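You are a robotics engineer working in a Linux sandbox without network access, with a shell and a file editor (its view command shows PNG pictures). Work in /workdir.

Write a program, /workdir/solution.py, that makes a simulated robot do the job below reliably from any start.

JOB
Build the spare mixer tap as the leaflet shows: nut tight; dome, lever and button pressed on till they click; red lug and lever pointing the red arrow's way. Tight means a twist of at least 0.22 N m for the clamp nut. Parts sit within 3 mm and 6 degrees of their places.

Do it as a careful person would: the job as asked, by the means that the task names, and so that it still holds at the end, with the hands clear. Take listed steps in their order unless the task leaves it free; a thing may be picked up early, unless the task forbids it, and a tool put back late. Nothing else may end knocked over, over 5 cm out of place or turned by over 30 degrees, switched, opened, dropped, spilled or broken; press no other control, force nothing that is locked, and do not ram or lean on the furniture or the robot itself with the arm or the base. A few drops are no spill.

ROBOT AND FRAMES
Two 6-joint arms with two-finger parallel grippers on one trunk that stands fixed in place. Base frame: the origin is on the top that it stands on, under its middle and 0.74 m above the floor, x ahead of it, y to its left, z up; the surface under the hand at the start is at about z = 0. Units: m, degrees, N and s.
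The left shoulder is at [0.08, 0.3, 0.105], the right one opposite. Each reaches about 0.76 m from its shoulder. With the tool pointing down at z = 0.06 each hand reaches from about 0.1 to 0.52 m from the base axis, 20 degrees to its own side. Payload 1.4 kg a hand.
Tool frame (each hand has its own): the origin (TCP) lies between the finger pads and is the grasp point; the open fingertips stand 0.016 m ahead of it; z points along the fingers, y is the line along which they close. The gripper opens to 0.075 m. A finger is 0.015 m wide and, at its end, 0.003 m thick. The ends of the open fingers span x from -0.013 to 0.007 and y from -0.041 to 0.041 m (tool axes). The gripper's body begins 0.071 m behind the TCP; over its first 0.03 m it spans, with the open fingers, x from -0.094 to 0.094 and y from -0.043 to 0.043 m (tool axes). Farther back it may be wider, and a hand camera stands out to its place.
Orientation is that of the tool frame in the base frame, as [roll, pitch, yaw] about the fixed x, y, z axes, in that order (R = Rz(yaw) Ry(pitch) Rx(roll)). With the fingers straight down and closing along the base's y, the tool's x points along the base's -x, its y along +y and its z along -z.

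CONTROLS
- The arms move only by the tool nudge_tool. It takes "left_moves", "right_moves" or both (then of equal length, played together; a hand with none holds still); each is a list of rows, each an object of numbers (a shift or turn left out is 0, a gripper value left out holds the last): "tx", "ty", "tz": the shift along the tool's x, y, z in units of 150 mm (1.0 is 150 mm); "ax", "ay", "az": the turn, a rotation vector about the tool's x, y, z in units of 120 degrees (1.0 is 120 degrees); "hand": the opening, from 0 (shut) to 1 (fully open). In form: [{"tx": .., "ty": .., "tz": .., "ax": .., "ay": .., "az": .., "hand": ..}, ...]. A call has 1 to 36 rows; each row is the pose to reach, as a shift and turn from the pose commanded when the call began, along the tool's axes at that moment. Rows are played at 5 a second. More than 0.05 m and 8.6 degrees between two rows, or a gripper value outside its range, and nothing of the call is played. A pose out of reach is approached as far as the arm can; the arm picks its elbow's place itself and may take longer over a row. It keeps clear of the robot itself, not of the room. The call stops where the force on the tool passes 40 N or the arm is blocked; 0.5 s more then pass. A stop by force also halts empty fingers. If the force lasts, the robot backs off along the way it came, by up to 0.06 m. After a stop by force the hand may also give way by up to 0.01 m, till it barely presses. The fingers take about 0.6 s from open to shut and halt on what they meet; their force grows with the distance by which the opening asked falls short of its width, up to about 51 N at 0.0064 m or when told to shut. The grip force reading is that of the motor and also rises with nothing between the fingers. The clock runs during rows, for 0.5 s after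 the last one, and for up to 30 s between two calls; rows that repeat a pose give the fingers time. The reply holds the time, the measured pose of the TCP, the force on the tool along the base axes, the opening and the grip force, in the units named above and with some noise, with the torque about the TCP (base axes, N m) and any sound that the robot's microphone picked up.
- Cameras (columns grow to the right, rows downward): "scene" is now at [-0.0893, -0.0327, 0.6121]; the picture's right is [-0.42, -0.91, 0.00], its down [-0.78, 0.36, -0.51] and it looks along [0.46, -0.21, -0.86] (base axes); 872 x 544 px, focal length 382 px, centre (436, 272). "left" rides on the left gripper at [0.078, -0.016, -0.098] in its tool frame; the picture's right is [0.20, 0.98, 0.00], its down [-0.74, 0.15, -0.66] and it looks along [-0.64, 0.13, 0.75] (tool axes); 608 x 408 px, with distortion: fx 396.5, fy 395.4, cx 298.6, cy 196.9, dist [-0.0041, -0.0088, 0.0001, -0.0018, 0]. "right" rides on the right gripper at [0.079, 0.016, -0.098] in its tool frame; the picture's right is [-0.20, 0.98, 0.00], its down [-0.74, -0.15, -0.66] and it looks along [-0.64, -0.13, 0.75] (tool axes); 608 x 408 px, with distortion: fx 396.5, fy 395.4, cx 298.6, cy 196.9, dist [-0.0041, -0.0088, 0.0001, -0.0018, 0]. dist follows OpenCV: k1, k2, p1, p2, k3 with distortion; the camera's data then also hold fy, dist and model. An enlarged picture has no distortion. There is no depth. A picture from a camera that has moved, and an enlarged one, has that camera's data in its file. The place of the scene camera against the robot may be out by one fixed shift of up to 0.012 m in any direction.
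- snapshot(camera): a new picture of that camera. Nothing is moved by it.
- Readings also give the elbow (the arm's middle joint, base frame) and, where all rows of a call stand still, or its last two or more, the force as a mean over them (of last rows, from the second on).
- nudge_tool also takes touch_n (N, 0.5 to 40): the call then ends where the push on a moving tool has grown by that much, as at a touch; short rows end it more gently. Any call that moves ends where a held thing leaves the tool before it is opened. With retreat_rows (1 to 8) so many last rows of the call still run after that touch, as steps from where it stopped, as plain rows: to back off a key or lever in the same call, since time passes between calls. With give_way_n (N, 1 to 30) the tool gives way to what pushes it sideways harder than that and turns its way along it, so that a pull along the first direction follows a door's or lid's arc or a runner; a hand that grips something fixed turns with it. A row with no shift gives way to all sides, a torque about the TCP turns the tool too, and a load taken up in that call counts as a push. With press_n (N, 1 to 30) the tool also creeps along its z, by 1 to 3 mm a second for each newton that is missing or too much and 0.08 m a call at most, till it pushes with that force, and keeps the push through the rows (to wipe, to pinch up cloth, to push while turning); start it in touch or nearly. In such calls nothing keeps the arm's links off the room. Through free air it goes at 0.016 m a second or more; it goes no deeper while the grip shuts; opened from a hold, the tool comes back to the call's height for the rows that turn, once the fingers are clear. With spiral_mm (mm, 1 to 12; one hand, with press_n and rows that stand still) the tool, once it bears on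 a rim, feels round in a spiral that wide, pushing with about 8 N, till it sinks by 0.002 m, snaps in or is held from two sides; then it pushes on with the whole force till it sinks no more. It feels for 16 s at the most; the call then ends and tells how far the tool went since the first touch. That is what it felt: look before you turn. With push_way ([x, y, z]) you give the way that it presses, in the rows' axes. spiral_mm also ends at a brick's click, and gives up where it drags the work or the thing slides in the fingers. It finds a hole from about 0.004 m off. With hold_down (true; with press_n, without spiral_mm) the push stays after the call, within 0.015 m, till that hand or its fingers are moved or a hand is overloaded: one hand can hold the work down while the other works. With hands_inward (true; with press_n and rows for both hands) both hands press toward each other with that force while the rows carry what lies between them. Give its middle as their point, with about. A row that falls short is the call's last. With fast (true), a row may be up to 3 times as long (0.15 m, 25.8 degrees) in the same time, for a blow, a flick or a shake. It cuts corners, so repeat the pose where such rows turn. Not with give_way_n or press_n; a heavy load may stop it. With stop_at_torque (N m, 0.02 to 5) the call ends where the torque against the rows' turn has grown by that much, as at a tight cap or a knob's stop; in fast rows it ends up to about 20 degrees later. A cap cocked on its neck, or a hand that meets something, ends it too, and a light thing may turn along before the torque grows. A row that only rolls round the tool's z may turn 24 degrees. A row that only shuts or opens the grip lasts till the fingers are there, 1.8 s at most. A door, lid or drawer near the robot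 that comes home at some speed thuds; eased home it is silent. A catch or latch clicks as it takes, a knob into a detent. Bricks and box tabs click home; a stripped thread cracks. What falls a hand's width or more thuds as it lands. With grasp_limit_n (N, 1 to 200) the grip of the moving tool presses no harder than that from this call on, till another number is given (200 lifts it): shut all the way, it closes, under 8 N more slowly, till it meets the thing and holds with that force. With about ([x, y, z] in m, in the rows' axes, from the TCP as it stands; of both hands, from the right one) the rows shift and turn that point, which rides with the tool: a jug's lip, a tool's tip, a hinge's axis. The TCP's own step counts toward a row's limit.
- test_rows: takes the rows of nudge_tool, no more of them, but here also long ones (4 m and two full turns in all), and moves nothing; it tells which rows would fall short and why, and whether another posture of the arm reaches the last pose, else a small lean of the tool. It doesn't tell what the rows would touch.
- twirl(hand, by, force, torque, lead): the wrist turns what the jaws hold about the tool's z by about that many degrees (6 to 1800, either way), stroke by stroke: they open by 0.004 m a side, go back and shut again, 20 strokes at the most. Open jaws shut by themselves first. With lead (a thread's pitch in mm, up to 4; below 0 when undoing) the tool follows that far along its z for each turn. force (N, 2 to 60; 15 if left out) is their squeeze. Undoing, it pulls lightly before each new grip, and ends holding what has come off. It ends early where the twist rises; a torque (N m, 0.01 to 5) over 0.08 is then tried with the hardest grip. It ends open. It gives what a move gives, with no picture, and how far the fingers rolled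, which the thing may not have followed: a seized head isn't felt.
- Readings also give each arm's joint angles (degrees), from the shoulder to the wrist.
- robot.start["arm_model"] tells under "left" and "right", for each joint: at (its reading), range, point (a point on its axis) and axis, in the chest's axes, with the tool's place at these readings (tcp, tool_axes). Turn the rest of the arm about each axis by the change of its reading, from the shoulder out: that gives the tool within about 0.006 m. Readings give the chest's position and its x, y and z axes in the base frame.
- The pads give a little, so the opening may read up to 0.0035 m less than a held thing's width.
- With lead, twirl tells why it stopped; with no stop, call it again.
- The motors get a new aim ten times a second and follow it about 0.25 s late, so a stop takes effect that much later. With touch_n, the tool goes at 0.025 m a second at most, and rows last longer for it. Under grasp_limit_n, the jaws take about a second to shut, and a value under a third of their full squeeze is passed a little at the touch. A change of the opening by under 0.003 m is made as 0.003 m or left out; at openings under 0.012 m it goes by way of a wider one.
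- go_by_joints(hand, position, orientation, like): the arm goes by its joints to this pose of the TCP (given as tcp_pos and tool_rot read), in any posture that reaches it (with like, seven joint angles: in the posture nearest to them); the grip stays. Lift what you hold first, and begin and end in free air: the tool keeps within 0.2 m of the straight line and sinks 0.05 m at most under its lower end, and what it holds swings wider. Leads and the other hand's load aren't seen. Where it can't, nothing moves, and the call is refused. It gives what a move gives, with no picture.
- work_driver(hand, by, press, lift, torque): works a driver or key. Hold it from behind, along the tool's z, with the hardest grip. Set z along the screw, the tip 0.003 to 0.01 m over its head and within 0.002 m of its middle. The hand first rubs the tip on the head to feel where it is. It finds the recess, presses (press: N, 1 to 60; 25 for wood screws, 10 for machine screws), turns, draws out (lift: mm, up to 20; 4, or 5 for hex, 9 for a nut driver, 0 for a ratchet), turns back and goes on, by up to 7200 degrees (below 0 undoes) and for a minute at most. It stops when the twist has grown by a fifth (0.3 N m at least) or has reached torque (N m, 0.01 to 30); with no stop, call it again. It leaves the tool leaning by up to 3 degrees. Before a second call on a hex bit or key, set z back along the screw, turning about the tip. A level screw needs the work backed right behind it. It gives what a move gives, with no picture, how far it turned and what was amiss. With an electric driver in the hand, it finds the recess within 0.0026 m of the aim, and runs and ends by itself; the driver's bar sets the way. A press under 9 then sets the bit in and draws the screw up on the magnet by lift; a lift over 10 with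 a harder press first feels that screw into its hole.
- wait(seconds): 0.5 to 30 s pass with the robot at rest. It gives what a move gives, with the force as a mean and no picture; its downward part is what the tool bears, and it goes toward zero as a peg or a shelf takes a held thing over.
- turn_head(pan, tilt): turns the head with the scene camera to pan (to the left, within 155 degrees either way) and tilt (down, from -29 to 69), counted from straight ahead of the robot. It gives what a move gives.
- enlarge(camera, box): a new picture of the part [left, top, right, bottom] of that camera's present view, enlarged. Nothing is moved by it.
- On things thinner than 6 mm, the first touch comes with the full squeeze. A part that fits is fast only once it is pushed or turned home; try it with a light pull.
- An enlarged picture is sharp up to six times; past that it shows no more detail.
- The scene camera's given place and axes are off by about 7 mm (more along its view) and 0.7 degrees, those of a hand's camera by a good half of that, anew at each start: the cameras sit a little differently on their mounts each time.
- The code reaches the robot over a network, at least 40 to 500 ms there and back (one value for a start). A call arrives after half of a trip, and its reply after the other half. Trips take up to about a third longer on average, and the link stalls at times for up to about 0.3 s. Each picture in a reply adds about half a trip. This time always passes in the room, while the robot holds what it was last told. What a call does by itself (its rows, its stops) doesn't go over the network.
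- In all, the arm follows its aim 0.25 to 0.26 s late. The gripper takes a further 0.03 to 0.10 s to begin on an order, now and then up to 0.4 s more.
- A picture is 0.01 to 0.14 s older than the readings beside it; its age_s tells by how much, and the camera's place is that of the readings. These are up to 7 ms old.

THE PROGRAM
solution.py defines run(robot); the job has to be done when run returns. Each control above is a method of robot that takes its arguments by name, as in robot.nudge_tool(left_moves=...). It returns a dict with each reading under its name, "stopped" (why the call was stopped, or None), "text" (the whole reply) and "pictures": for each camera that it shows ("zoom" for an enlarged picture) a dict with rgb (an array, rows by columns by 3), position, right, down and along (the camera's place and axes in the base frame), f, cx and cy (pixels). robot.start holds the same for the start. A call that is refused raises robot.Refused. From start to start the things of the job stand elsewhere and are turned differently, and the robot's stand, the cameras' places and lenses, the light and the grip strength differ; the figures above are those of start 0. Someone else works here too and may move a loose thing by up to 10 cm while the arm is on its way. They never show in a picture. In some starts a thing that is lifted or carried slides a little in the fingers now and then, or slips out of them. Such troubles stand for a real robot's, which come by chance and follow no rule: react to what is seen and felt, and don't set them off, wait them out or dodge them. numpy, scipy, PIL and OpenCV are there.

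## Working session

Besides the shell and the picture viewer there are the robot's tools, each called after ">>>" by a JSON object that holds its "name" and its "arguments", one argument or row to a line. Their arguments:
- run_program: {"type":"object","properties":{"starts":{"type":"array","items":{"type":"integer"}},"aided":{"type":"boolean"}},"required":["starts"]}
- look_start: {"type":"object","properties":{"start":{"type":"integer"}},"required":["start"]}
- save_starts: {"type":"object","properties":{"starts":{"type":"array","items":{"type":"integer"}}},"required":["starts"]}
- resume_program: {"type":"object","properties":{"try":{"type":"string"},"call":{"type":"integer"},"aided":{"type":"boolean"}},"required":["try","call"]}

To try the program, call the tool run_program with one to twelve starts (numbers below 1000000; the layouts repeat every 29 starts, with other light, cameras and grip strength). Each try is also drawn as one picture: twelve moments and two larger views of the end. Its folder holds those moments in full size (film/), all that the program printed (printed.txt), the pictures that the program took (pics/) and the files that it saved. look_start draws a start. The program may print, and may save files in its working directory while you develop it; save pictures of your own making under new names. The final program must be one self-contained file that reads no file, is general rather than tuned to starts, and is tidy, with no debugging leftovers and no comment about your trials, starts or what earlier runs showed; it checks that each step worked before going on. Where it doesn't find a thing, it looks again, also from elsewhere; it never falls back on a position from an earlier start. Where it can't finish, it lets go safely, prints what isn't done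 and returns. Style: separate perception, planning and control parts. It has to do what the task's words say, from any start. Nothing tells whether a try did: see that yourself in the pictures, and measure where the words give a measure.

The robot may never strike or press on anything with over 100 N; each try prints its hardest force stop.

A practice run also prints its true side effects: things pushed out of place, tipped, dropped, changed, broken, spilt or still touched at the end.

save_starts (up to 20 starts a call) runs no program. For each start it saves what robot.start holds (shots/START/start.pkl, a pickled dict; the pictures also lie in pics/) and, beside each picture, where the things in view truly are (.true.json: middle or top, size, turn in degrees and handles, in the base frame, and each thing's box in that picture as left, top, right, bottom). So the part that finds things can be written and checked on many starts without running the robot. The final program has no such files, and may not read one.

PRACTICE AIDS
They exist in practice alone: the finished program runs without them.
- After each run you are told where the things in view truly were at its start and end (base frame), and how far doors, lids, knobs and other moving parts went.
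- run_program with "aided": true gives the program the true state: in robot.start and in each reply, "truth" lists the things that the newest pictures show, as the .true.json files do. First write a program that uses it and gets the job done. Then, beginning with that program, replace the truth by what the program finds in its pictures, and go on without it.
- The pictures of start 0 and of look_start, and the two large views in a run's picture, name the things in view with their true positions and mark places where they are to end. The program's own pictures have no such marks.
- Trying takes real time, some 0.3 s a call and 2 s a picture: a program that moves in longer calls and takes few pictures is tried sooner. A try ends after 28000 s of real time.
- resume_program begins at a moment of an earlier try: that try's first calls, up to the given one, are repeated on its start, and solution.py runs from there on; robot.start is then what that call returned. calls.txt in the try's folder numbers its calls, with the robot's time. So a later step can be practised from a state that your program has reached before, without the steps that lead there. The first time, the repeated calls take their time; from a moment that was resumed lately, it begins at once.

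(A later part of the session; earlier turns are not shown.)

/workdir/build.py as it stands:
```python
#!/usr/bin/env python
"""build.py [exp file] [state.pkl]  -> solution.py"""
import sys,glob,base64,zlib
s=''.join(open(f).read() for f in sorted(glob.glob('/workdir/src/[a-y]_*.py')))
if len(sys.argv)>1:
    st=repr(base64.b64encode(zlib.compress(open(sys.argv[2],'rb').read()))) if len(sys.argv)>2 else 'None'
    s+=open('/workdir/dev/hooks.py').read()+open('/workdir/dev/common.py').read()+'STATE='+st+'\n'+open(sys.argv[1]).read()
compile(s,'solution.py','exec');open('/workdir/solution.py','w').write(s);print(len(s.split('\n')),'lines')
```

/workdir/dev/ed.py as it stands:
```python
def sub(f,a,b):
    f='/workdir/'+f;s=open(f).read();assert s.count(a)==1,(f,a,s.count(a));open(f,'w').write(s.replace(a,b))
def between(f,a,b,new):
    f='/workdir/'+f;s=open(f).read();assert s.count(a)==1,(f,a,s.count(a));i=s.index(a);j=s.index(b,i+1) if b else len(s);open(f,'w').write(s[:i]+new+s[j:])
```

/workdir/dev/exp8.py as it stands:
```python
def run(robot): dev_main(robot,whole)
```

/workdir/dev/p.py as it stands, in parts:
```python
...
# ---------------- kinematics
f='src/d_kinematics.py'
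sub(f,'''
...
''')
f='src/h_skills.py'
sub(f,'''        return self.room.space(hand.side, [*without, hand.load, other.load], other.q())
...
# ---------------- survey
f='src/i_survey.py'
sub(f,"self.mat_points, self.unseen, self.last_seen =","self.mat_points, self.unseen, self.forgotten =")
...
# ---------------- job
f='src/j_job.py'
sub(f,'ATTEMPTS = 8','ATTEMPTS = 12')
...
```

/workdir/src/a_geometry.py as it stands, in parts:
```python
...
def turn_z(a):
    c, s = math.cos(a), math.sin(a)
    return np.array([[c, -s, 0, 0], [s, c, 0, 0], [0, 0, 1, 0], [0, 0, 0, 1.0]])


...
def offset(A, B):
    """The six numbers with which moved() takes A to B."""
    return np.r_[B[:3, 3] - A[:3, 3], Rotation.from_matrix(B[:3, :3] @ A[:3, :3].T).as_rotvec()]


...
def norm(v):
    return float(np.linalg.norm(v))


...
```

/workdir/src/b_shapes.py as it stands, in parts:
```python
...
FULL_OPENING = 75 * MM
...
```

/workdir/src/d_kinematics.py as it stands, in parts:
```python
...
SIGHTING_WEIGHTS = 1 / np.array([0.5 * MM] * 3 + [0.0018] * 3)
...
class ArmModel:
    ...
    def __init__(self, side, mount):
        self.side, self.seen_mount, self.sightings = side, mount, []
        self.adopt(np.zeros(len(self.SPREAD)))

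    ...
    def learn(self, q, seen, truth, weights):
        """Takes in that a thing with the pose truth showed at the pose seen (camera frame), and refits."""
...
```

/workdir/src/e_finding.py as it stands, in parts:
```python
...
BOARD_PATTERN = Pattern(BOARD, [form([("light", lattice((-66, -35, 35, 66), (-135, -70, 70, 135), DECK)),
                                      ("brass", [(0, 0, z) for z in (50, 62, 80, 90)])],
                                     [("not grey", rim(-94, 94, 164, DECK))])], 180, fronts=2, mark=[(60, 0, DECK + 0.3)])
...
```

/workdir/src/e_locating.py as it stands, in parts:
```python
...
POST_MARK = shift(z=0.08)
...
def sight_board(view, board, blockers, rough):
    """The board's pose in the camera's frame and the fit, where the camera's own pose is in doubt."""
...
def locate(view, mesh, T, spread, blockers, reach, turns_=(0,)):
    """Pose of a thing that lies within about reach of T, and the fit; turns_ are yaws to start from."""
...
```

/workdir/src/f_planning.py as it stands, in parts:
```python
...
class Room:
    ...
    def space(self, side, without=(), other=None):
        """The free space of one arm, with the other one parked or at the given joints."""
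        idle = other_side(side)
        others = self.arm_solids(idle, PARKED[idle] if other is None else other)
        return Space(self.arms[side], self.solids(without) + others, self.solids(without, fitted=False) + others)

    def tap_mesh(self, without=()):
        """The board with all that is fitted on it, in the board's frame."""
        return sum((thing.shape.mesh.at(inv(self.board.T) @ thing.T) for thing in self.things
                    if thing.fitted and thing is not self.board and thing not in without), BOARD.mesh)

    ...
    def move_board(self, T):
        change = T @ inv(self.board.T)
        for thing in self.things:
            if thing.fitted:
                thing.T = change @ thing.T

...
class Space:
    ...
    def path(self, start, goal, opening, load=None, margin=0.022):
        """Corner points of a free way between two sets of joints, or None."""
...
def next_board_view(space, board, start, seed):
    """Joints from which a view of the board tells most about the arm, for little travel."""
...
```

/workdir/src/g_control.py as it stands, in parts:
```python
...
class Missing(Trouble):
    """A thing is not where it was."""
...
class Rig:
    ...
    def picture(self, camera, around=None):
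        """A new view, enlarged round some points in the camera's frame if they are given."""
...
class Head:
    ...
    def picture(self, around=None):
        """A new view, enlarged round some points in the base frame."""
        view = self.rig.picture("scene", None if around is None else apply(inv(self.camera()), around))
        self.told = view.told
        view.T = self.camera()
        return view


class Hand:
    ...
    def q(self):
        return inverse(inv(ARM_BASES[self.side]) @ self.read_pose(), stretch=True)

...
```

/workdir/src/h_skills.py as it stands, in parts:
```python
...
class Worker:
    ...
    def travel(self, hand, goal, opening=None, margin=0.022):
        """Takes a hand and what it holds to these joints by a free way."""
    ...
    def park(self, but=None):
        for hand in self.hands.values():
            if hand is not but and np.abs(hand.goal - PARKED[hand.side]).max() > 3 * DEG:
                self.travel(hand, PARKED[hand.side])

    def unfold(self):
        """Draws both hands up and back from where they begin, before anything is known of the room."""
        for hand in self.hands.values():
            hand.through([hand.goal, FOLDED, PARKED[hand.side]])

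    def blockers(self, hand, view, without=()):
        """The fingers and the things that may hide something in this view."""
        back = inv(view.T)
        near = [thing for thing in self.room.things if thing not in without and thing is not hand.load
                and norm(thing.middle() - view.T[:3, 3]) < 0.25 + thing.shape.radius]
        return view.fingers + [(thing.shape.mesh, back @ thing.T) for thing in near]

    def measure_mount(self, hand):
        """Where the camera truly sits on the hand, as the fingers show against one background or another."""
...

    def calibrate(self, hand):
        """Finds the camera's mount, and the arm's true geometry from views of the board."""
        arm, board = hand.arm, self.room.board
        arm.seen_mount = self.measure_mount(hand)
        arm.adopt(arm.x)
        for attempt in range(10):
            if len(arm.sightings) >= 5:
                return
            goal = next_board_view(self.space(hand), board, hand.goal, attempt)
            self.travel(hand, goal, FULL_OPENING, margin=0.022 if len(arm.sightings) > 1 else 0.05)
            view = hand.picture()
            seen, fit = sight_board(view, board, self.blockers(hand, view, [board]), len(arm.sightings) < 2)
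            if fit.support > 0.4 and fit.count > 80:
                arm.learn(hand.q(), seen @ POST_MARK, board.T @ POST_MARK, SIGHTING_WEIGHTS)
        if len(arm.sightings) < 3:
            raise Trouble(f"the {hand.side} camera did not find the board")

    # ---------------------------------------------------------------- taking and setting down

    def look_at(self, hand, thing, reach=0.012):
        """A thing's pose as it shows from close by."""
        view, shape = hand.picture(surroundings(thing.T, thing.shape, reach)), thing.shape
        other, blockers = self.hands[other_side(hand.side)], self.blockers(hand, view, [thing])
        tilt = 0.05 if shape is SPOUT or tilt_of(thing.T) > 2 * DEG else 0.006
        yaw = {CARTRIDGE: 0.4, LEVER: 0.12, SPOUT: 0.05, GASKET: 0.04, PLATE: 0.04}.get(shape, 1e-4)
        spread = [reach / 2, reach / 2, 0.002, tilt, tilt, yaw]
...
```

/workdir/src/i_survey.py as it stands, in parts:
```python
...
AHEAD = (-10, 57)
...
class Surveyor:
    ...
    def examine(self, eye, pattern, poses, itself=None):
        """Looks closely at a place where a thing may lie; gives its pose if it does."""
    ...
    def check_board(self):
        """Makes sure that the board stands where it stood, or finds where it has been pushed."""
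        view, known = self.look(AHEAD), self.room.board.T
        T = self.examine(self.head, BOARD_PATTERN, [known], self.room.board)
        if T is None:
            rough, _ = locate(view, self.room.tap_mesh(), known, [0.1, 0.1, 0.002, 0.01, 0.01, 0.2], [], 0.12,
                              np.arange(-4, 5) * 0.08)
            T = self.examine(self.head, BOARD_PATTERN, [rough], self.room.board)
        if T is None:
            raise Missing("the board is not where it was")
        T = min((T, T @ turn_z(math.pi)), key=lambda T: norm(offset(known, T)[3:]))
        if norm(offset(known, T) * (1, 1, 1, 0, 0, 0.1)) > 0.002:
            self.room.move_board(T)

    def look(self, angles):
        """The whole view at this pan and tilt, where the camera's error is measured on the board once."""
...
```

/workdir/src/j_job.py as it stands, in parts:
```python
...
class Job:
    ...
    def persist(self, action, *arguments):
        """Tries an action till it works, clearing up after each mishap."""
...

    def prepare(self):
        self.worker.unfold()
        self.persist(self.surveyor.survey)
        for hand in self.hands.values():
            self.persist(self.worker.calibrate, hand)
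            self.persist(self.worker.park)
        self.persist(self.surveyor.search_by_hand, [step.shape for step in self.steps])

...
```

View /tmp/a.png

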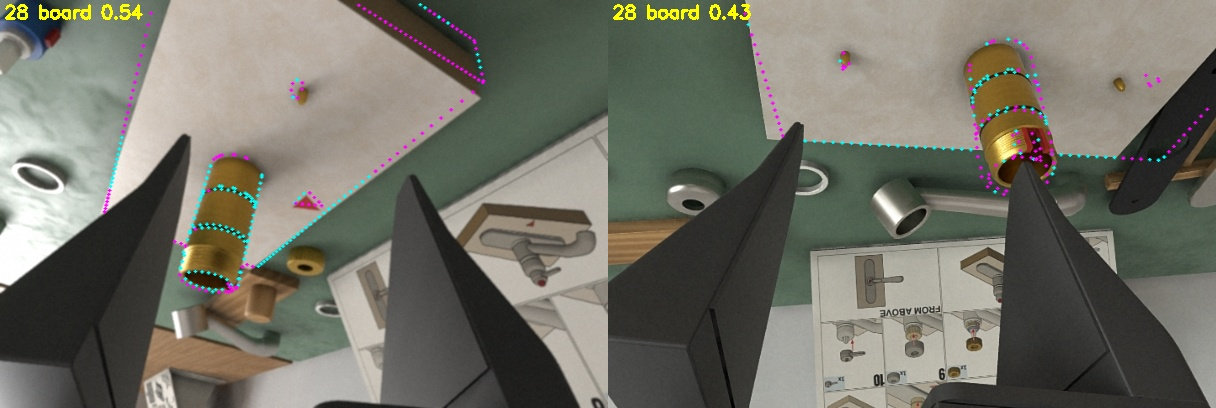

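```bash
cd /workdir; python - <<'E'
import sys; sys.path.insert(0,'dev')
from ed import *
between('src/h_skills.py','    def calibrate','    # ------','''    def calibrate(self, hand):
        """Finds the camera's mount, and the arm's true geometry from views of the board."""
        arm, board, failures = hand.arm, self.room.board, 0
        arm.reset(self.measure_mount(hand))
        while len(arm.sightings) < 5:
            goal = next_board_view(self.space(hand), board, hand.goal, len(arm.sightings) + failures)
            self.travel(hand, goal, FULL_OPENING, margin=0.022 if len(arm.sightings) > 1 else 0.05)
            view = hand.picture()
            seen, fit = sight_board(view, board, self.blockers(hand, view, [board]), len(arm.sightings) < 2)
            if fit.support > 0.68 - 0.03 * failures and fit.count > 80:
                arm.learn(hand.q(), seen @ POST_MARK, board.T @ POST_MARK, SIGHTING_WEIGHTS)
            elif failures < 1 + len(arm.sightings):
                failures += 1
            else:
                raise Missing(f"the {hand.side} camera did not find the board")

''')
sub('src/d_kinematics.py','''        self.side, self.seen_mount, self.sightings = side, mount, []
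''','''        self.side = side
        self.reset(mount)

    def reset(self, mount):
        self.seen_mount, self.sightings = mount, []
''')
sub('src/i_survey.py','''        """Makes sure that the board stands where it stood, or finds where it has been pushed."""''','''        """Tells whether the board stands where it stood, and if not finds where it has been pushed."""''')
sub('src/i_survey.py','''        if norm(offset(known, T) * (1, 1, 1, 0, 0, 0.1)) > 0.002:
            self.room.move_board(T)
''','''        stayed = norm(offset(known, T) * (1, 1, 1, 0, 0, 0.1)) < 0.002
        if not stayed:
            self.room.move_board(T)
        return stayed
''')
sub('src/j_job.py','''    def prepare(self):
        self.worker.unfold()
        self.persist(self.surveyor.survey)
        for hand in self.hands.values():
            self.persist(self.worker.calibrate, hand)
            self.persist(self.worker.park)
''','''    def calibrate(self, hand):
        self.worker.calibrate(hand)
        self.worker.park()
        if not self.surveyor.check_board():
            raise Missing("the board was moved")

    def prepare(self):
        self.worker.unfold()
        self.persist(self.surveyor.survey)
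        for hand in self.hands.values():
            self.persist(self.calibrate, hand)
''')
E
sed -n 275,328p src/f_planning.py; cat runs/037_start*/out.txt runs/029_start*/out.txt | grep "front board" | awk '$2+0>30' | sed 's/.*\[\(.*\)\]$/\1/' | awk '{d=sqrt($1*$1+$2*$2+$3*$3+($6*1.745)^2); print d}' | sort -n | tail -12 | tr '\n' ' '
```

```text
    toward = mark - arm.base[:3, 3]
    R = (turns(2, math.atan2(toward[1], toward[0]) + chance.uniform(-1.3, 1.3, count))
         @ turns(1, -chance.uniform(*leans, count)) @ np.diag([-1.0, 1, -1]) @ turns(2, chance.normal(0, 0.3, count)))
    rays = unit(np.c_[chance.uniform(-0.3, 0.3, count), chance.uniform(-0.35, 0.0, count), np.ones(count)])
    T = np.tile(np.eye(4), (count, 1, 1))
    T[:, :3, :3] = R
    T[:, :3, 3] = mark - np.einsum("nij,nj->ni", R, apply(arm.mount, rays * chance.uniform(near, far, (count, 1))))
    q = arm.joints(T)
    q = q[arm.margin(q) > 4 * DEG][:600]
    heights = arm.balls(q, FULL_OPENING)[..., 2] - BALL_RADII
    return q[(space.gaps(q, FULL_OPENING).min(1) > margin) & (heights.min(1) > 0.075)]


def behind_fingers(arm, q, points):
    """For each set of joints, which of the points the open fingers hide from the hand's camera."""
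    local = carried(np.linalg.inv(arm.tool(q)), points)
    return fingers_at(FULL_OPENING).hides(arm.mount[:3, 3], local.reshape(-1, 3)).reshape(len(q), -1)


def witness_view(space, start, working, q_working, point, eye):
    """Joints from which the idle arm's camera sees a point of the tap past the working arm, and across the line
    from another eye; None if there are none."""
    q = np.vstack([viewpoints(space, point, 0.22, 0.5, 0.035, seed) for seed in range(2)])
    if not len(q):
        return None
    eyes = (space.arm.tool(q) @ space.arm.mount)[:, :3, 3]
    ways, far = unit(eyes - point), np.linalg.norm(eyes - point, axis=1)
    rays = point + np.linspace(0.04, 0.3, 14)[:, None, None] * ways
    gap = np.minimum(working.sight_gap(q_working, point, eyes), distance(working.solids[:-1], rays[:9]).min(0))
    hidden = behind_fingers(space.arm, q, point + 0.01 * UP + np.vstack([0.018 * CORNERS, 0.035 * CORNERS]))
    cost = (8 * hidden.mean(1) + 6 * np.clip(1 - gap / 0.025, 0, 2) + 5 * (ways @ unit(eye - point)) ** 2 + 3 * far
            + 2 * ways[:, 2] ** 2 + 0.4 * np.abs(q - start).max(1) + 3 * (space.sight_gap(q, point) < 0.04))
    return q[cost.argmin()]


def next_search_view(space, cells, weights, seed):
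    """Joints from which the hand's camera sees most of these weighted points, and the worth of that view. A slanting
    look is worth little, as the mat glares in it."""
    arm, chance, best = space.arm, np.random.default_rng(seed), (0.0, None)
    odds = weights / (0.1 + np.linalg.norm(cells - arm.base[:3, 3], axis=1)) ** 3
    q = np.vstack([viewpoints(space, cells[k], 0.2, 0.42, 0.02, seed + k, (-0.8, 0.5))[:25]
                   for k in chance.choice(len(cells), 8, p=odds / odds.sum())])
    for joints, camera in zip(q, arm.tool(q) @ arm.mount):
        seen = apply(inv(camera), cells)
        x, y = seen[:, :2].T / np.maximum(seen[:, 2], 1e-3)
        shown = np.flatnonzero((np.abs(x) < 0.6) & (y > -0.36) & (y < 0.05) & (np.linalg.norm(seen, axis=1) < 0.55))
        ways = camera[:3, 3] - cells[shown]
        rays = cells[shown] + 0.004 * UP + np.linspace(0, 0.75, 12)[:, None, None] * ways
        worth = weights[shown] * np.clip((unit(ways)[:, 2] - 0.5) / 0.35, 0.05, 1)
        gain = worth[distance(space.solids + space.column, rays).min(0) > 0.003].sum() if len(shown) else 0.0
        best = max(best, (gain, joints), key=lambda entry: entry[0])
    return best


0.62854 0.62854 0.62854 0.62854 0.62854 0.62854 0.636523 0.636523 0.636523 0.641297 0.690986 19.3558 
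```

```bash
cd /workdir; cat src/e_finding.py; cat runs/037_start*/out.txt runs/029_start*/out.txt runs/024*/out.txt | grep "front board" | awk '{print $5}' | sort -n | head -20 | tr '\n' ' '
```

```text
# ======================================================================================
# PERCEPTION: finding things on the mat by their colours
# ======================================================================================

# Warmth (log red over blue) and greenness of each paint against the mat under the same light, and their spreads.
PAINTS = {"mat": (0, 0, 0.16, 0.055), "grey": (0.08, -0.16, 0.15, 0.055), "wood": (0.62, -0.1, 0.2, 0.07),
          "brass": (1.0, 0.1, 0.28, 0.09), "red": (1.15, -0.6, 0.4, 0.22), "blue": (-0.65, -0.16, 0.25, 0.1)}
CELL, TABLE_CORNER, TABLE_CELLS = 0.003, np.array([-0.3, -1.0]), (420, 668)
CORNERS = np.vstack([np.eye(3), -np.eye(3)])
FIXTURES = (BOARD, LEAFLET, STAND, REST)


def lattice(xs, ys, z):
    return np.array([(x, y, z) for x in xs for y in ys], float)


def circle(radius, z, count=10):
    a = np.arange(count) * 2 * math.pi / count
    return np.c_[radius * np.cos(a), radius * np.sin(a), np.full(count, z)]


def rim(x0, x1, half_width, z):
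    """Points along the four sides of a rectangle."""
    along, across = np.linspace(x0, x1, 6)[1:-1], np.linspace(-half_width, half_width, 6)[1:-1]
    return np.vstack([lattice(along, (-half_width, half_width), z), lattice((x0, x1), across, z)])


class Pattern:
    """How a thing is told from the mat. Each form is an attitude in which it may lie, with the paints at groups of
    points (millimetres) on it and round it; period is the yaw in degrees over which they differ. Its edges, or a
    red mark, then have to tell between as many yaws as it has fronts; least is the share of them that must show.
    After a fall it may also lie with one of its ups on top: directions in its frame as (tilt, heading) in degrees."""

    def __init__(self, shape, forms, period=1, fronts=1, mark=None, count=1, least=0.5, ups=()):
        self.shape, self.forms, self.count, self.least = shape, forms, count, least
        self.lies = [turn_z(yaw * DEG) @ turn_y(-tilt * DEG) @ turn_z(-heading * DEG) for tilt, heading in ((0, 0), *ups)
                     for yaw in range(0, 360 if tilt % 180 else period, 30 if shape.radius < 0.04 else 15)]
        self.round, pitch = period == fronts == 1, 7.5 if shape.radius > 0.1 else 15
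        self.yaws = np.arange(0, period, pitch) * DEG
        self.turns = np.array([0, -0.4, 0.4] if period > 1 else [0]) * pitch * DEG
        self.fronts = [pose(shape.middle) @ turn_z(k * 2 * math.pi / fronts) @ pose(-shape.middle) for k in range(fronts)]
        self.mark = None if mark is None else np.array(mark, float) * MM

    def nearest(self, T, expected):
        """The pose T, for a round thing turned about its axis to suit another pose."""
        return T @ turn_z(yaw_of(inv(T) @ expected)) if self.round else T


def form(on, around, attitude=np.eye(4)):
    return attitude, *([(paint, np.array(points, float) * MM) for paint, points in groups] for groups in (on, around))


def plate_forms(paint, top):
    return [form([(paint, lattice((-17, 17), (-108, -75, -42, 42, 75, 108), top))],
                 [("not grey", lattice((-40, 40), (-90, -30, 30, 90), top)),
                  ("not grey", lattice((-10, 10), (-138, 138), top))], shift(z=height * MM)) for height in (14, 0)]


def spout_form(height, roll, pitch):
    attitude = shift(z=height * MM) @ turn_x(roll * DEG) @ turn_y(pitch * DEG)
    path, level = np.array(SPOUT_PATH), attitude[:2, :3]
    x, z = (np.interp(np.arange(0.8, 8, 0.6) ** 1.6 / 8 ** 0.6, np.arange(len(path)), c) for c in path.T[:2])
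    along = np.c_[x, 0 * x, z]
    ahead = unit(level @ (along[5] - along[0])) @ level
    aside = np.cross(attitude[2, :3], ahead)
    hub = [(0, 0, 21) + 46 * (ahead * math.cos(a) + aside * math.sin(a)) for a in np.arange(90, 271, 45) * DEG]
    return form([("grey", along), ("grey", np.vstack([circle(22, z, 6) for z in (10, 34)]))],
                [("not grey", np.vstack([along[:8] + 30 * aside, along[:8] - 30 * aside])),
                 ("not grey", np.vstack([hub, along[-3] + 42 * ahead]))], attitude)


BOARD_PATTERN = Pattern(BOARD, [form([("light", lattice((-66, -35, 35, 66), (-135, -70, 70, 135), DECK)),
                                      ("brass", [(0, 0, z) for z in (50, 62, 80, 90)])],
                                     [("not grey", rim(-94, 94, 164, DECK))])], 180, fronts=2, mark=[(60, 0, DECK + 0.3)])
PATTERNS = [
    Pattern(LEAFLET, [form([("grey", lattice((-88 + 0.58 * z,), (-195, -100, 0, 100, 195), z + 8)) for z in (3, 45)],
                           [("mat", lattice((-110,), (-190, -100, 0, 100, 190), 0)),
                            *(("mat", lattice((-90, -70, -50), (side * 228,), 12)) for side in (-1, 1))])], 360),
    Pattern(STAND, [form([("wood", lattice((-26, 30, 80, 130, 184), (-26, 0, 26), 14))],
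                         [("not wood", rim(-48, 206, 50, 14))])], 180, fronts=2),
    Pattern(REST, [form([("wood", points) for points in shown], [("not wood", lattice((-100, -12, 12, 100), (-88, 88), 12))])
                   for shown in ((lattice((-80, -10, 0, 10, 80), (-62, 62), 12), lattice((0,), (-40, -20, 0, 20, 40), 5)),
                                 (lattice((-80, -60, -40, 40, 60, 80), (-62, 62), 12),))], 180, least=0.27),
    Pattern(PLATE, plate_forms("light", 11), 180),
    Pattern(GASKET, plate_forms("dark", 4), 180),
    Pattern(SPOUT, [spout_form(*lie) for lie in ((14, 0, 0), (18, 0, 17), (12.3, 0, 30), (20, 45, 30), (20, -45, 30),
                                                 (25, 92, 30), (25, -92, 30))], 360, ups=((90, 92), (90, -92), (152, 0))),
    Pattern(NUT, [form([("brass", circle(16, 16))], [("not brass", circle(34, 10))])], ups=((90, 0), (180, 0))),
    Pattern(CARTRIDGE, [form([("blue", np.vstack([circle(7, 9, 5), circle(11, 22, 5)]))], [("not blue", circle(30, 12))])],
            fronts=12, mark=[(15.8, 0, 21.1), (16.9, 0, 16)], ups=((90, 0), (90, 125), (90, -125))),
    Pattern(BUTTON, [form([("red", circle(4, 8, 5))], [("mat", circle(20, 5))])], ups=((90, 0), (180, 0))),
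    Pattern(LEVER, [form([("grey", circle(11, 20, 8)), ("grey", [(x, 0, 12 + 0.3 * x) for x in (28, 38, 48, 58)])],
                         [("not grey", circle(32, 12)[2:9]), ("not grey", lattice((42, 58), (-20, 20), 26))])], 360,
            ups=((90, 101), (90, -101), (115, 95), (115, -95), (156, 78), (156, -78), (175, 0))),
    Pattern(DOME, [form([("grey", np.vstack([circle(17, 24), circle(20, 12)]))], [("not grey", circle(40, 13))])],
            ups=((93, 0), (180, 0))),
    Pattern(RING, [form([("light", circle(21.5, 6, 14))], [("mat", circle(6, 4, 4)), ("mat", circle(34, 4, 14))])], count=2)]
PATTERN_OF = {pattern.shape: pattern for pattern in PATTERNS}


def likeness(form_, T, sample):
    """How well the paints suit a form at pose T, from 0 to 1; sample gives a paint's likelihood at a point."""
    return math.prod((sum(sample(paint, p) for p in apply(T, points)) / len(points) + 0.03) ** (0.5 / len(groups))
                     for groups in form_[1:] for paint, points in groups)


def tints(rgb, blur):
    """Brightness, warmth and greenness of a picture's colours, as logarithms."""
    r, g, b = np.moveaxis(np.log(cv2.GaussianBlur(rgb.astype(np.float32), (0, 0), blur) + 8), -1, 0)
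    return np.stack([(r + g + b) / 3, r - b, g - (r + b) / 2], -1)


def redness(view, mesh, T, points):
    """Whether one of some points of a thing shows red (1) or none does (-1); 0 where the thing itself hides them."""
    uv = view.project(apply(T, points))
    shown = uv[view.inside(uv) & ~mesh.hides(apply(inv(T), view.T[:3, 3]), points)]
    return max((1 if tints(cv2.getRectSubPix(view.rgb, (5, 5), tuple(map(float, pixel))), 0.3)[..., 2].mean() < -0.2
                else -1 for pixel in shown), default=0)


class Chart:
    """A view sorted into paints, and which of its pixels are taken up by what is known already."""

    def __init__(self, view):
        self.view, self.least = view, 0.62
        tint = tints(view.rgb, 0.6)
        green = cv2.erode(((tint[..., 2] > 0.1) & (np.abs(tint[..., 1] - 0.08) < 0.42)).astype(np.float32), None)
        small = cv2.resize(np.dstack([tint * green[..., None], green]), None, fx=0.25, fy=0.25,
                           interpolation=cv2.INTER_AREA)
        mat = cv2.resize(sum(weight * cv2.GaussianBlur(small, (0, 0), blur) for blur, weight in
                             ((2, 1), (6, 0.1), (20, 0.01), (60, 0.001))), (view.width, view.height))
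        mat = mat[..., :3] / (mat[..., 3:] + 1e-12)
        bright, warm, greenness = np.moveaxis(tint - mat, -1, 0)
        vivid = 0.18 / np.clip(mat[..., 2], 0.12, 0.24)
        odds = {name: np.exp(-0.5 * (((warm * vivid - w) / dw) ** 2 + ((greenness * vivid - g) / dg) ** 2))
                for name, (w, g, dw, dg) in PAINTS.items()}
        total = sum(odds.values()) + 0.004
        self.paints = {name: value / total for name, value in odds.items()}
        self.paints["light"] = self.paints["grey"] * np.clip(0.5 + 3 * (bright - 0.05), 0, 1)
        self.paints["dark"] = self.paints["grey"] - self.paints["light"]
        self.ground = view.on_plane(np.dstack(np.mgrid[:view.height, :view.width][::-1]), 0)[..., :2]
        self.hidden = np.linalg.norm(self.ground, axis=2) > 2.5

    def cover(self, outlines, nearest=0.015):
        """Mask of the convex hulls of sets of points, as far as they lie ahead of the camera."""
        mask = np.zeros(self.hidden.shape, np.uint8)
        for points in outlines:
            points = apply(inv(self.view.T), points)
            ahead, behind = points[points[:, 2] > nearest], points[points[:, 2] <= nearest, None]
            cuts = ahead + (behind - ahead) * (ahead[:, 2:] - nearest) / (ahead[:, 2:] - behind[..., 2:])
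            if len(ahead):
                corners = np.round(self.view.pixels(np.vstack([ahead, *cuts]))).astype(np.int32)
                cv2.fillConvexPoly(mask, cv2.convexHull(corners), 1)
        return mask

    def hide(self, mesh, T):
        faces = apply(T, mesh.vertices)[mesh.faces[mesh.facing(apply(inv(T), self.view.T[:3, 3]))]]
        self.hidden |= cv2.dilate(self.cover(faces), None) > 0

    def hide_robot(self, solids):
        """Hides the large patches within the rough outline of the robot, but not small things beside it."""
        eye = self.view.T[:3, 3]
        rough = self.cover(skin_of(solid) for solid in solids if norm(solid[0][:3, 3] - eye) > 0.15)
        patches = cv2.connectedComponents(rough & (self.paints["mat"] < 0.5), connectivity=4)[1]
        pixel_areas = (((self.ground - eye[:2]) ** 2).sum(2) + eye[2] ** 2) / self.view.focal[0] ** 2
        self.hidden |= (patches > 0) & (np.bincount(patches.ravel(), pixel_areas.ravel())[patches] > 0.067 ** 2)

    def keep_changes(self, before):
        """Takes for mat all that looks as it did in an earlier view from the same place."""
        change = tints(self.view.rgb, 0.8) - tints(before.rgb, 0.8)
        changed = np.clip((np.linalg.norm(change - np.median(change, axis=(0, 1)), axis=2) - 0.05) / 0.06, 0, 1)
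        self.paints = {name: changed * paint + (name == "mat") * (1 - changed) for name, paint in self.paints.items()}
        self.least = 0.48

    def hide_beyond(self, borders):
        self.hidden |= (self.ground @ borders[:, :2].T + borders[:, 2] > -0.01).any(2)

    def shows(self, points, paint=None):
        """Which of the points are in plain view, and have that paint if one is given."""
        points = apply(inv(self.view.T), points)
        uv = self.view.pixels(points)
        seen = self.view.inside(uv) & (points[:, 2] > 0.02)
        pixels = tuple(np.round(uv[seen]).astype(int).T[::-1])
        seen[seen] = ~self.hidden[pixels] & (paint is None or self.paints[paint][pixels] > 0.5)
        return seen

    @staticmethod
    def unknown(paint):
        """What counts for a paint where it cannot be seen."""
        return 0.55 if paint.startswith(("not", "mat")) else 0.3

    def image(self, paint):
        """How likely a paint is at each pixel."""
        name = paint.removeprefix("not ")
        return np.where(self.hidden, self.unknown(paint), self.paints[name] if name == paint else 1 - self.paints[name])

    def layer(self, paint, height):
        """The same for each cell of the table, at that height."""
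        back, (fx, fy), (cx, cy) = inv(self.view.T), self.view.focal, self.view.centre
        plane = np.c_[back[:3, 0] * CELL, back[:3, 1] * CELL, apply(back, np.r_[TABLE_CORNER, height])]
        return cv2.warpPerspective(self.image(paint).astype(np.float32),
                                   np.array([[fx, 0, cx], [0, fy, cy], [0, 0, 1]]) @ plane, TABLE_CELLS,
                                   flags=cv2.INTER_LINEAR | cv2.WARP_INVERSE_MAP, borderValue=self.unknown(paint))

    def match(self, pattern, T):
        """How well the paints suit the thing at this pose."""
        image = functools.cache(self.image)

        def sample(paint, point):
            uv = self.view.project(point)
            return image(paint)[round(uv[1]), round(uv[0])] if self.view.inside(uv) else self.unknown(paint)

        return max(likeness(form_, T, sample) for form_ in pattern.forms)

    def mat_points(self):
        """Points on the borders of the mat as far as it shows."""
        green = cv2.morphologyEx((self.layer("mat", 0) > 0.7).astype(np.uint8), cv2.MORPH_OPEN, np.ones((7, 7)))
        patches = [c[:, 0] for c in cv2.findContours(green, cv2.RETR_EXTERNAL, cv2.CHAIN_APPROX_SIMPLE)[0]
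                   if cv2.contourArea(c) * CELL ** 2 > 0.004]
        return np.vstack([np.zeros((0, 2)), *patches]) * CELL + TABLE_CORNER

    def search(self, pattern):
        """Yields, the likeliest place first, the poses in which the thing may lie there."""
        (width, height), pad, scores, yaws = TABLE_CELLS, 110, [], []

        @functools.cache
        def layer(paint, level):
            return np.pad(self.layer(paint, level * 0.004), pad)

        def sample(paint, point):
            x, y = pad + np.round(point[:2] / CELL).astype(int)
            return layer(paint, round(point[2] / 0.004))[y:y + height, x:x + width]

        def centred(T):
            return shift(*-apply(T, pattern.shape.middle)[:2]) @ T

        for form_ in pattern.forms:
            maps = np.array([likeness(form_, centred(turn_z(yaw) @ form_[0]), sample) for yaw in pattern.yaws])
            scores.append(maps.max(0))
            yaws.append(maps.argmax(0))
        scores = np.array(scores)
        while scores.max() > self.least:
            _, row, column = np.unravel_index(scores.argmax(), scores.shape)
            near = np.hypot(*np.ogrid[-row:height - row, -column:width - column]) * CELL < 0.012 + pattern.shape.radius / 3
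            poses = []
            for score, yaw, form_ in zip(scores * near, yaws, pattern.forms):
                row, column = np.unravel_index(score.argmax(), score.shape)
                if score.max() > scores.max() - 0.12:
                    poses.append(shift(*TABLE_CORNER + (column * CELL, row * CELL))
                                 @ centred(turn_z(pattern.yaws[yaw[row, column]]) @ form_[0]))
            yield poses, scores.max()
            scores[:, near] = 0


def best_front(view, pattern, poses, spread, blockers, reach):
    """Fits a thing from each of these poses, turned to each of its fronts; gives the best pose and its fit."""
    found, mesh = [], pattern.shape.mesh
    for T in poses:
        for front in pattern.fronts:
            T_fit, fit = locate(view, mesh, T @ front, spread, blockers, reach, pattern.turns)
            red = 0 if pattern.mark is None else redness(view, mesh, T_fit, pattern.mark)
            found.append((fit.count * fit.support * 1.3 ** red, T_fit, fit))
    return max(found, key=lambda entry: entry[0])[1:]


def shake(view, shape, T, fit, blockers, reach):
    """Tries a poor fit again from other attitudes, as a fallen part may lie askew; gives the best pose and its fit."""
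    chance, middle = np.random.default_rng(0), pose(shape.middle)
    mesh, found = shape.mesh.at(inv(middle)), (T, fit)
    for _ in range(20):
        if not 0.2 < found[1].support < 0.68:
            break
        start = moved(found[0] @ middle, np.r_[0, 0, 0, chance.normal(0, 7 * DEG, 3)])
        other, trial = locate(view, mesh, start, [0.015] * 3 + [0.2] * 3, blockers, reach)
        if trial.merit() > 1.05 * found[1].merit():
            found = other @ inv(middle), trial
    return found if found[1].support > max(0.55, fit.support + 0.1) else (T, fit)


def grounded(shape, T, eye, supports):
    """The pose near T, along the line of sight, at which a thing rests on the mat or on one of these solids."""
    middle = apply(T, shape.middle)
    if tilt_of(T) < 2.5 * DEG:
        T = pose(middle) @ turn_z(yaw_of(T)) @ pose(-shape.middle)
    drops = np.arange(-0.05, 0.03, 0.0005)
    shifts = np.outer(drops, (middle - eye) / (eye - middle)[2])
    supports = [(where, half - (0.003, 0.003, 0), max(0, rounding - 0.003)) for where, half, rounding in supports]
    points = apply(T, np.vstack([skin_of(solid, 0.005) for solid in shape.solids])) + shifts[:, None]
    gaps = np.minimum(points[..., 2], distance(supports, points)).min(1)
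    return pose(shifts[np.argmin((drops / 0.007) ** 2 + np.minimum(gaps / 0.0005, 4.5) ** 2)]) @ T


def best_lie(view, pattern, poses, blockers, reach):
    """Fits a part that has tumbled to near one of these poses; gives the best pose and its fit."""
    shape, balance = pattern.shape, pose(pattern.shape.balance)
    mesh, spread = shape.mesh.at(inv(balance)), [reach, reach, 0.008, 0.05, 0.05, 0.2]
    places = {round(T[2, 3] / 0.016): pose(apply(T, shape.balance)) for T in reversed(poses)}.values()
    T, fit = max((locate(view, mesh, place @ lie, spread, blockers, reach) for place in places for lie in pattern.lies),
                 key=lambda found: found[1].merit() * (1.04 if tilt_of(found[0]) < 20 * DEG else 1))
    if pattern.mark is None:
        return T @ inv(balance), fit
    return best_front(view, pattern, [T @ inv(balance)], [0.002] * 3 + [0.1] * 3, blockers, 0.003)


def identify(view, pattern, poses, blockers, supports, fallen):
    """The best of these poses for a thing after fitting it to the edges of a close view, and the fit. A part that may
    have fallen is tried in all the ways in which it can lie."""
    shape = pattern.shape
    reach, tilt = min(0.02, 0.006 + shape.radius / 12), 0.12 if shape is SPOUT else 0.015
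    spread = [reach, reach, 0.008, tilt, tilt, 1e-4 if pattern.round else 0.01 / shape.radius]
    T, fit = best_front(view, pattern, poses, spread, blockers, reach)
    if shape in FIXTURES:
        ray = apply(T, shape.middle) - view.T[:3, 3]
        return pose(T[:3, 3] - ray * T[2, 3] / ray[2]) @ turn_z(yaw_of(T)), fit
    if fallen:
        other, trial = best_lie(view, pattern, poses, blockers, 0.009 + shape.radius / 4)
        if trial.merit() > 1.04 * fit.merit():
            T, fit = other, trial
    if fallen or shape is SPOUT:
        T, fit = shake(view, shape, T, fit, blockers, reach)
    return grounded(shape, T, view.T[:3, 3], supports), fit


def mat_borders(points):
    """The rectangle round points of the mat, as four (outward x, outward y, minus distance from the origin)."""
    corners = cv2.boxPoints(cv2.minAreaRect(points.astype(np.float32))).astype(float)
    outward = unit((corners + np.roll(corners, 1, axis=0)) / 2 - corners.mean(0))
    return np.c_[outward, -(outward * corners).sum(1)]
0.25 0.36 0.68 0.91 0.91 0.92 0.92 0.92 0.92 0.92 0.92 0.92 0.93 0.93 0.93 0.93 0.93 0.93 0.93 0.93 
```

```bash
cd /workdir; python - <<'E'
import sys; sys.path.insert(0,'dev')
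from ed import *
between('src/i_survey.py','    def check_board','    def look(','''    def check_board(self):
        """Tells whether the board stands where it stood, and if not finds where it has been pushed."""
        view, known = self.look(AHEAD), self.room.board.T

        def found_from(poses):
            T = self.examine(self.head, BOARD_PATTERN, poses, self.room.board)
            return T if T is None else min((T, T @ turn_z(math.pi)), key=lambda T: norm(offset(known, T)[3:]))

        T = found_from([known])
        if T is not None and norm(offset(known, T) * (1, 1, 1, 0, 0, 0.1)) < 0.002:
            return True
        rough, _ = locate(view, self.room.tap_mesh(), known, [0.1, 0.1, 0.002, 0.01, 0.01, 0.2], [], 0.13,
                          np.arange(-6, 7) * 0.08)
        T = found_from([rough, known])
        if T is None:
            raise Missing("the board is not where it was")
        self.room.move_board(T)
        return False

''')
E
python build.py dev/exp8.py
```

```text
3308 lines
```

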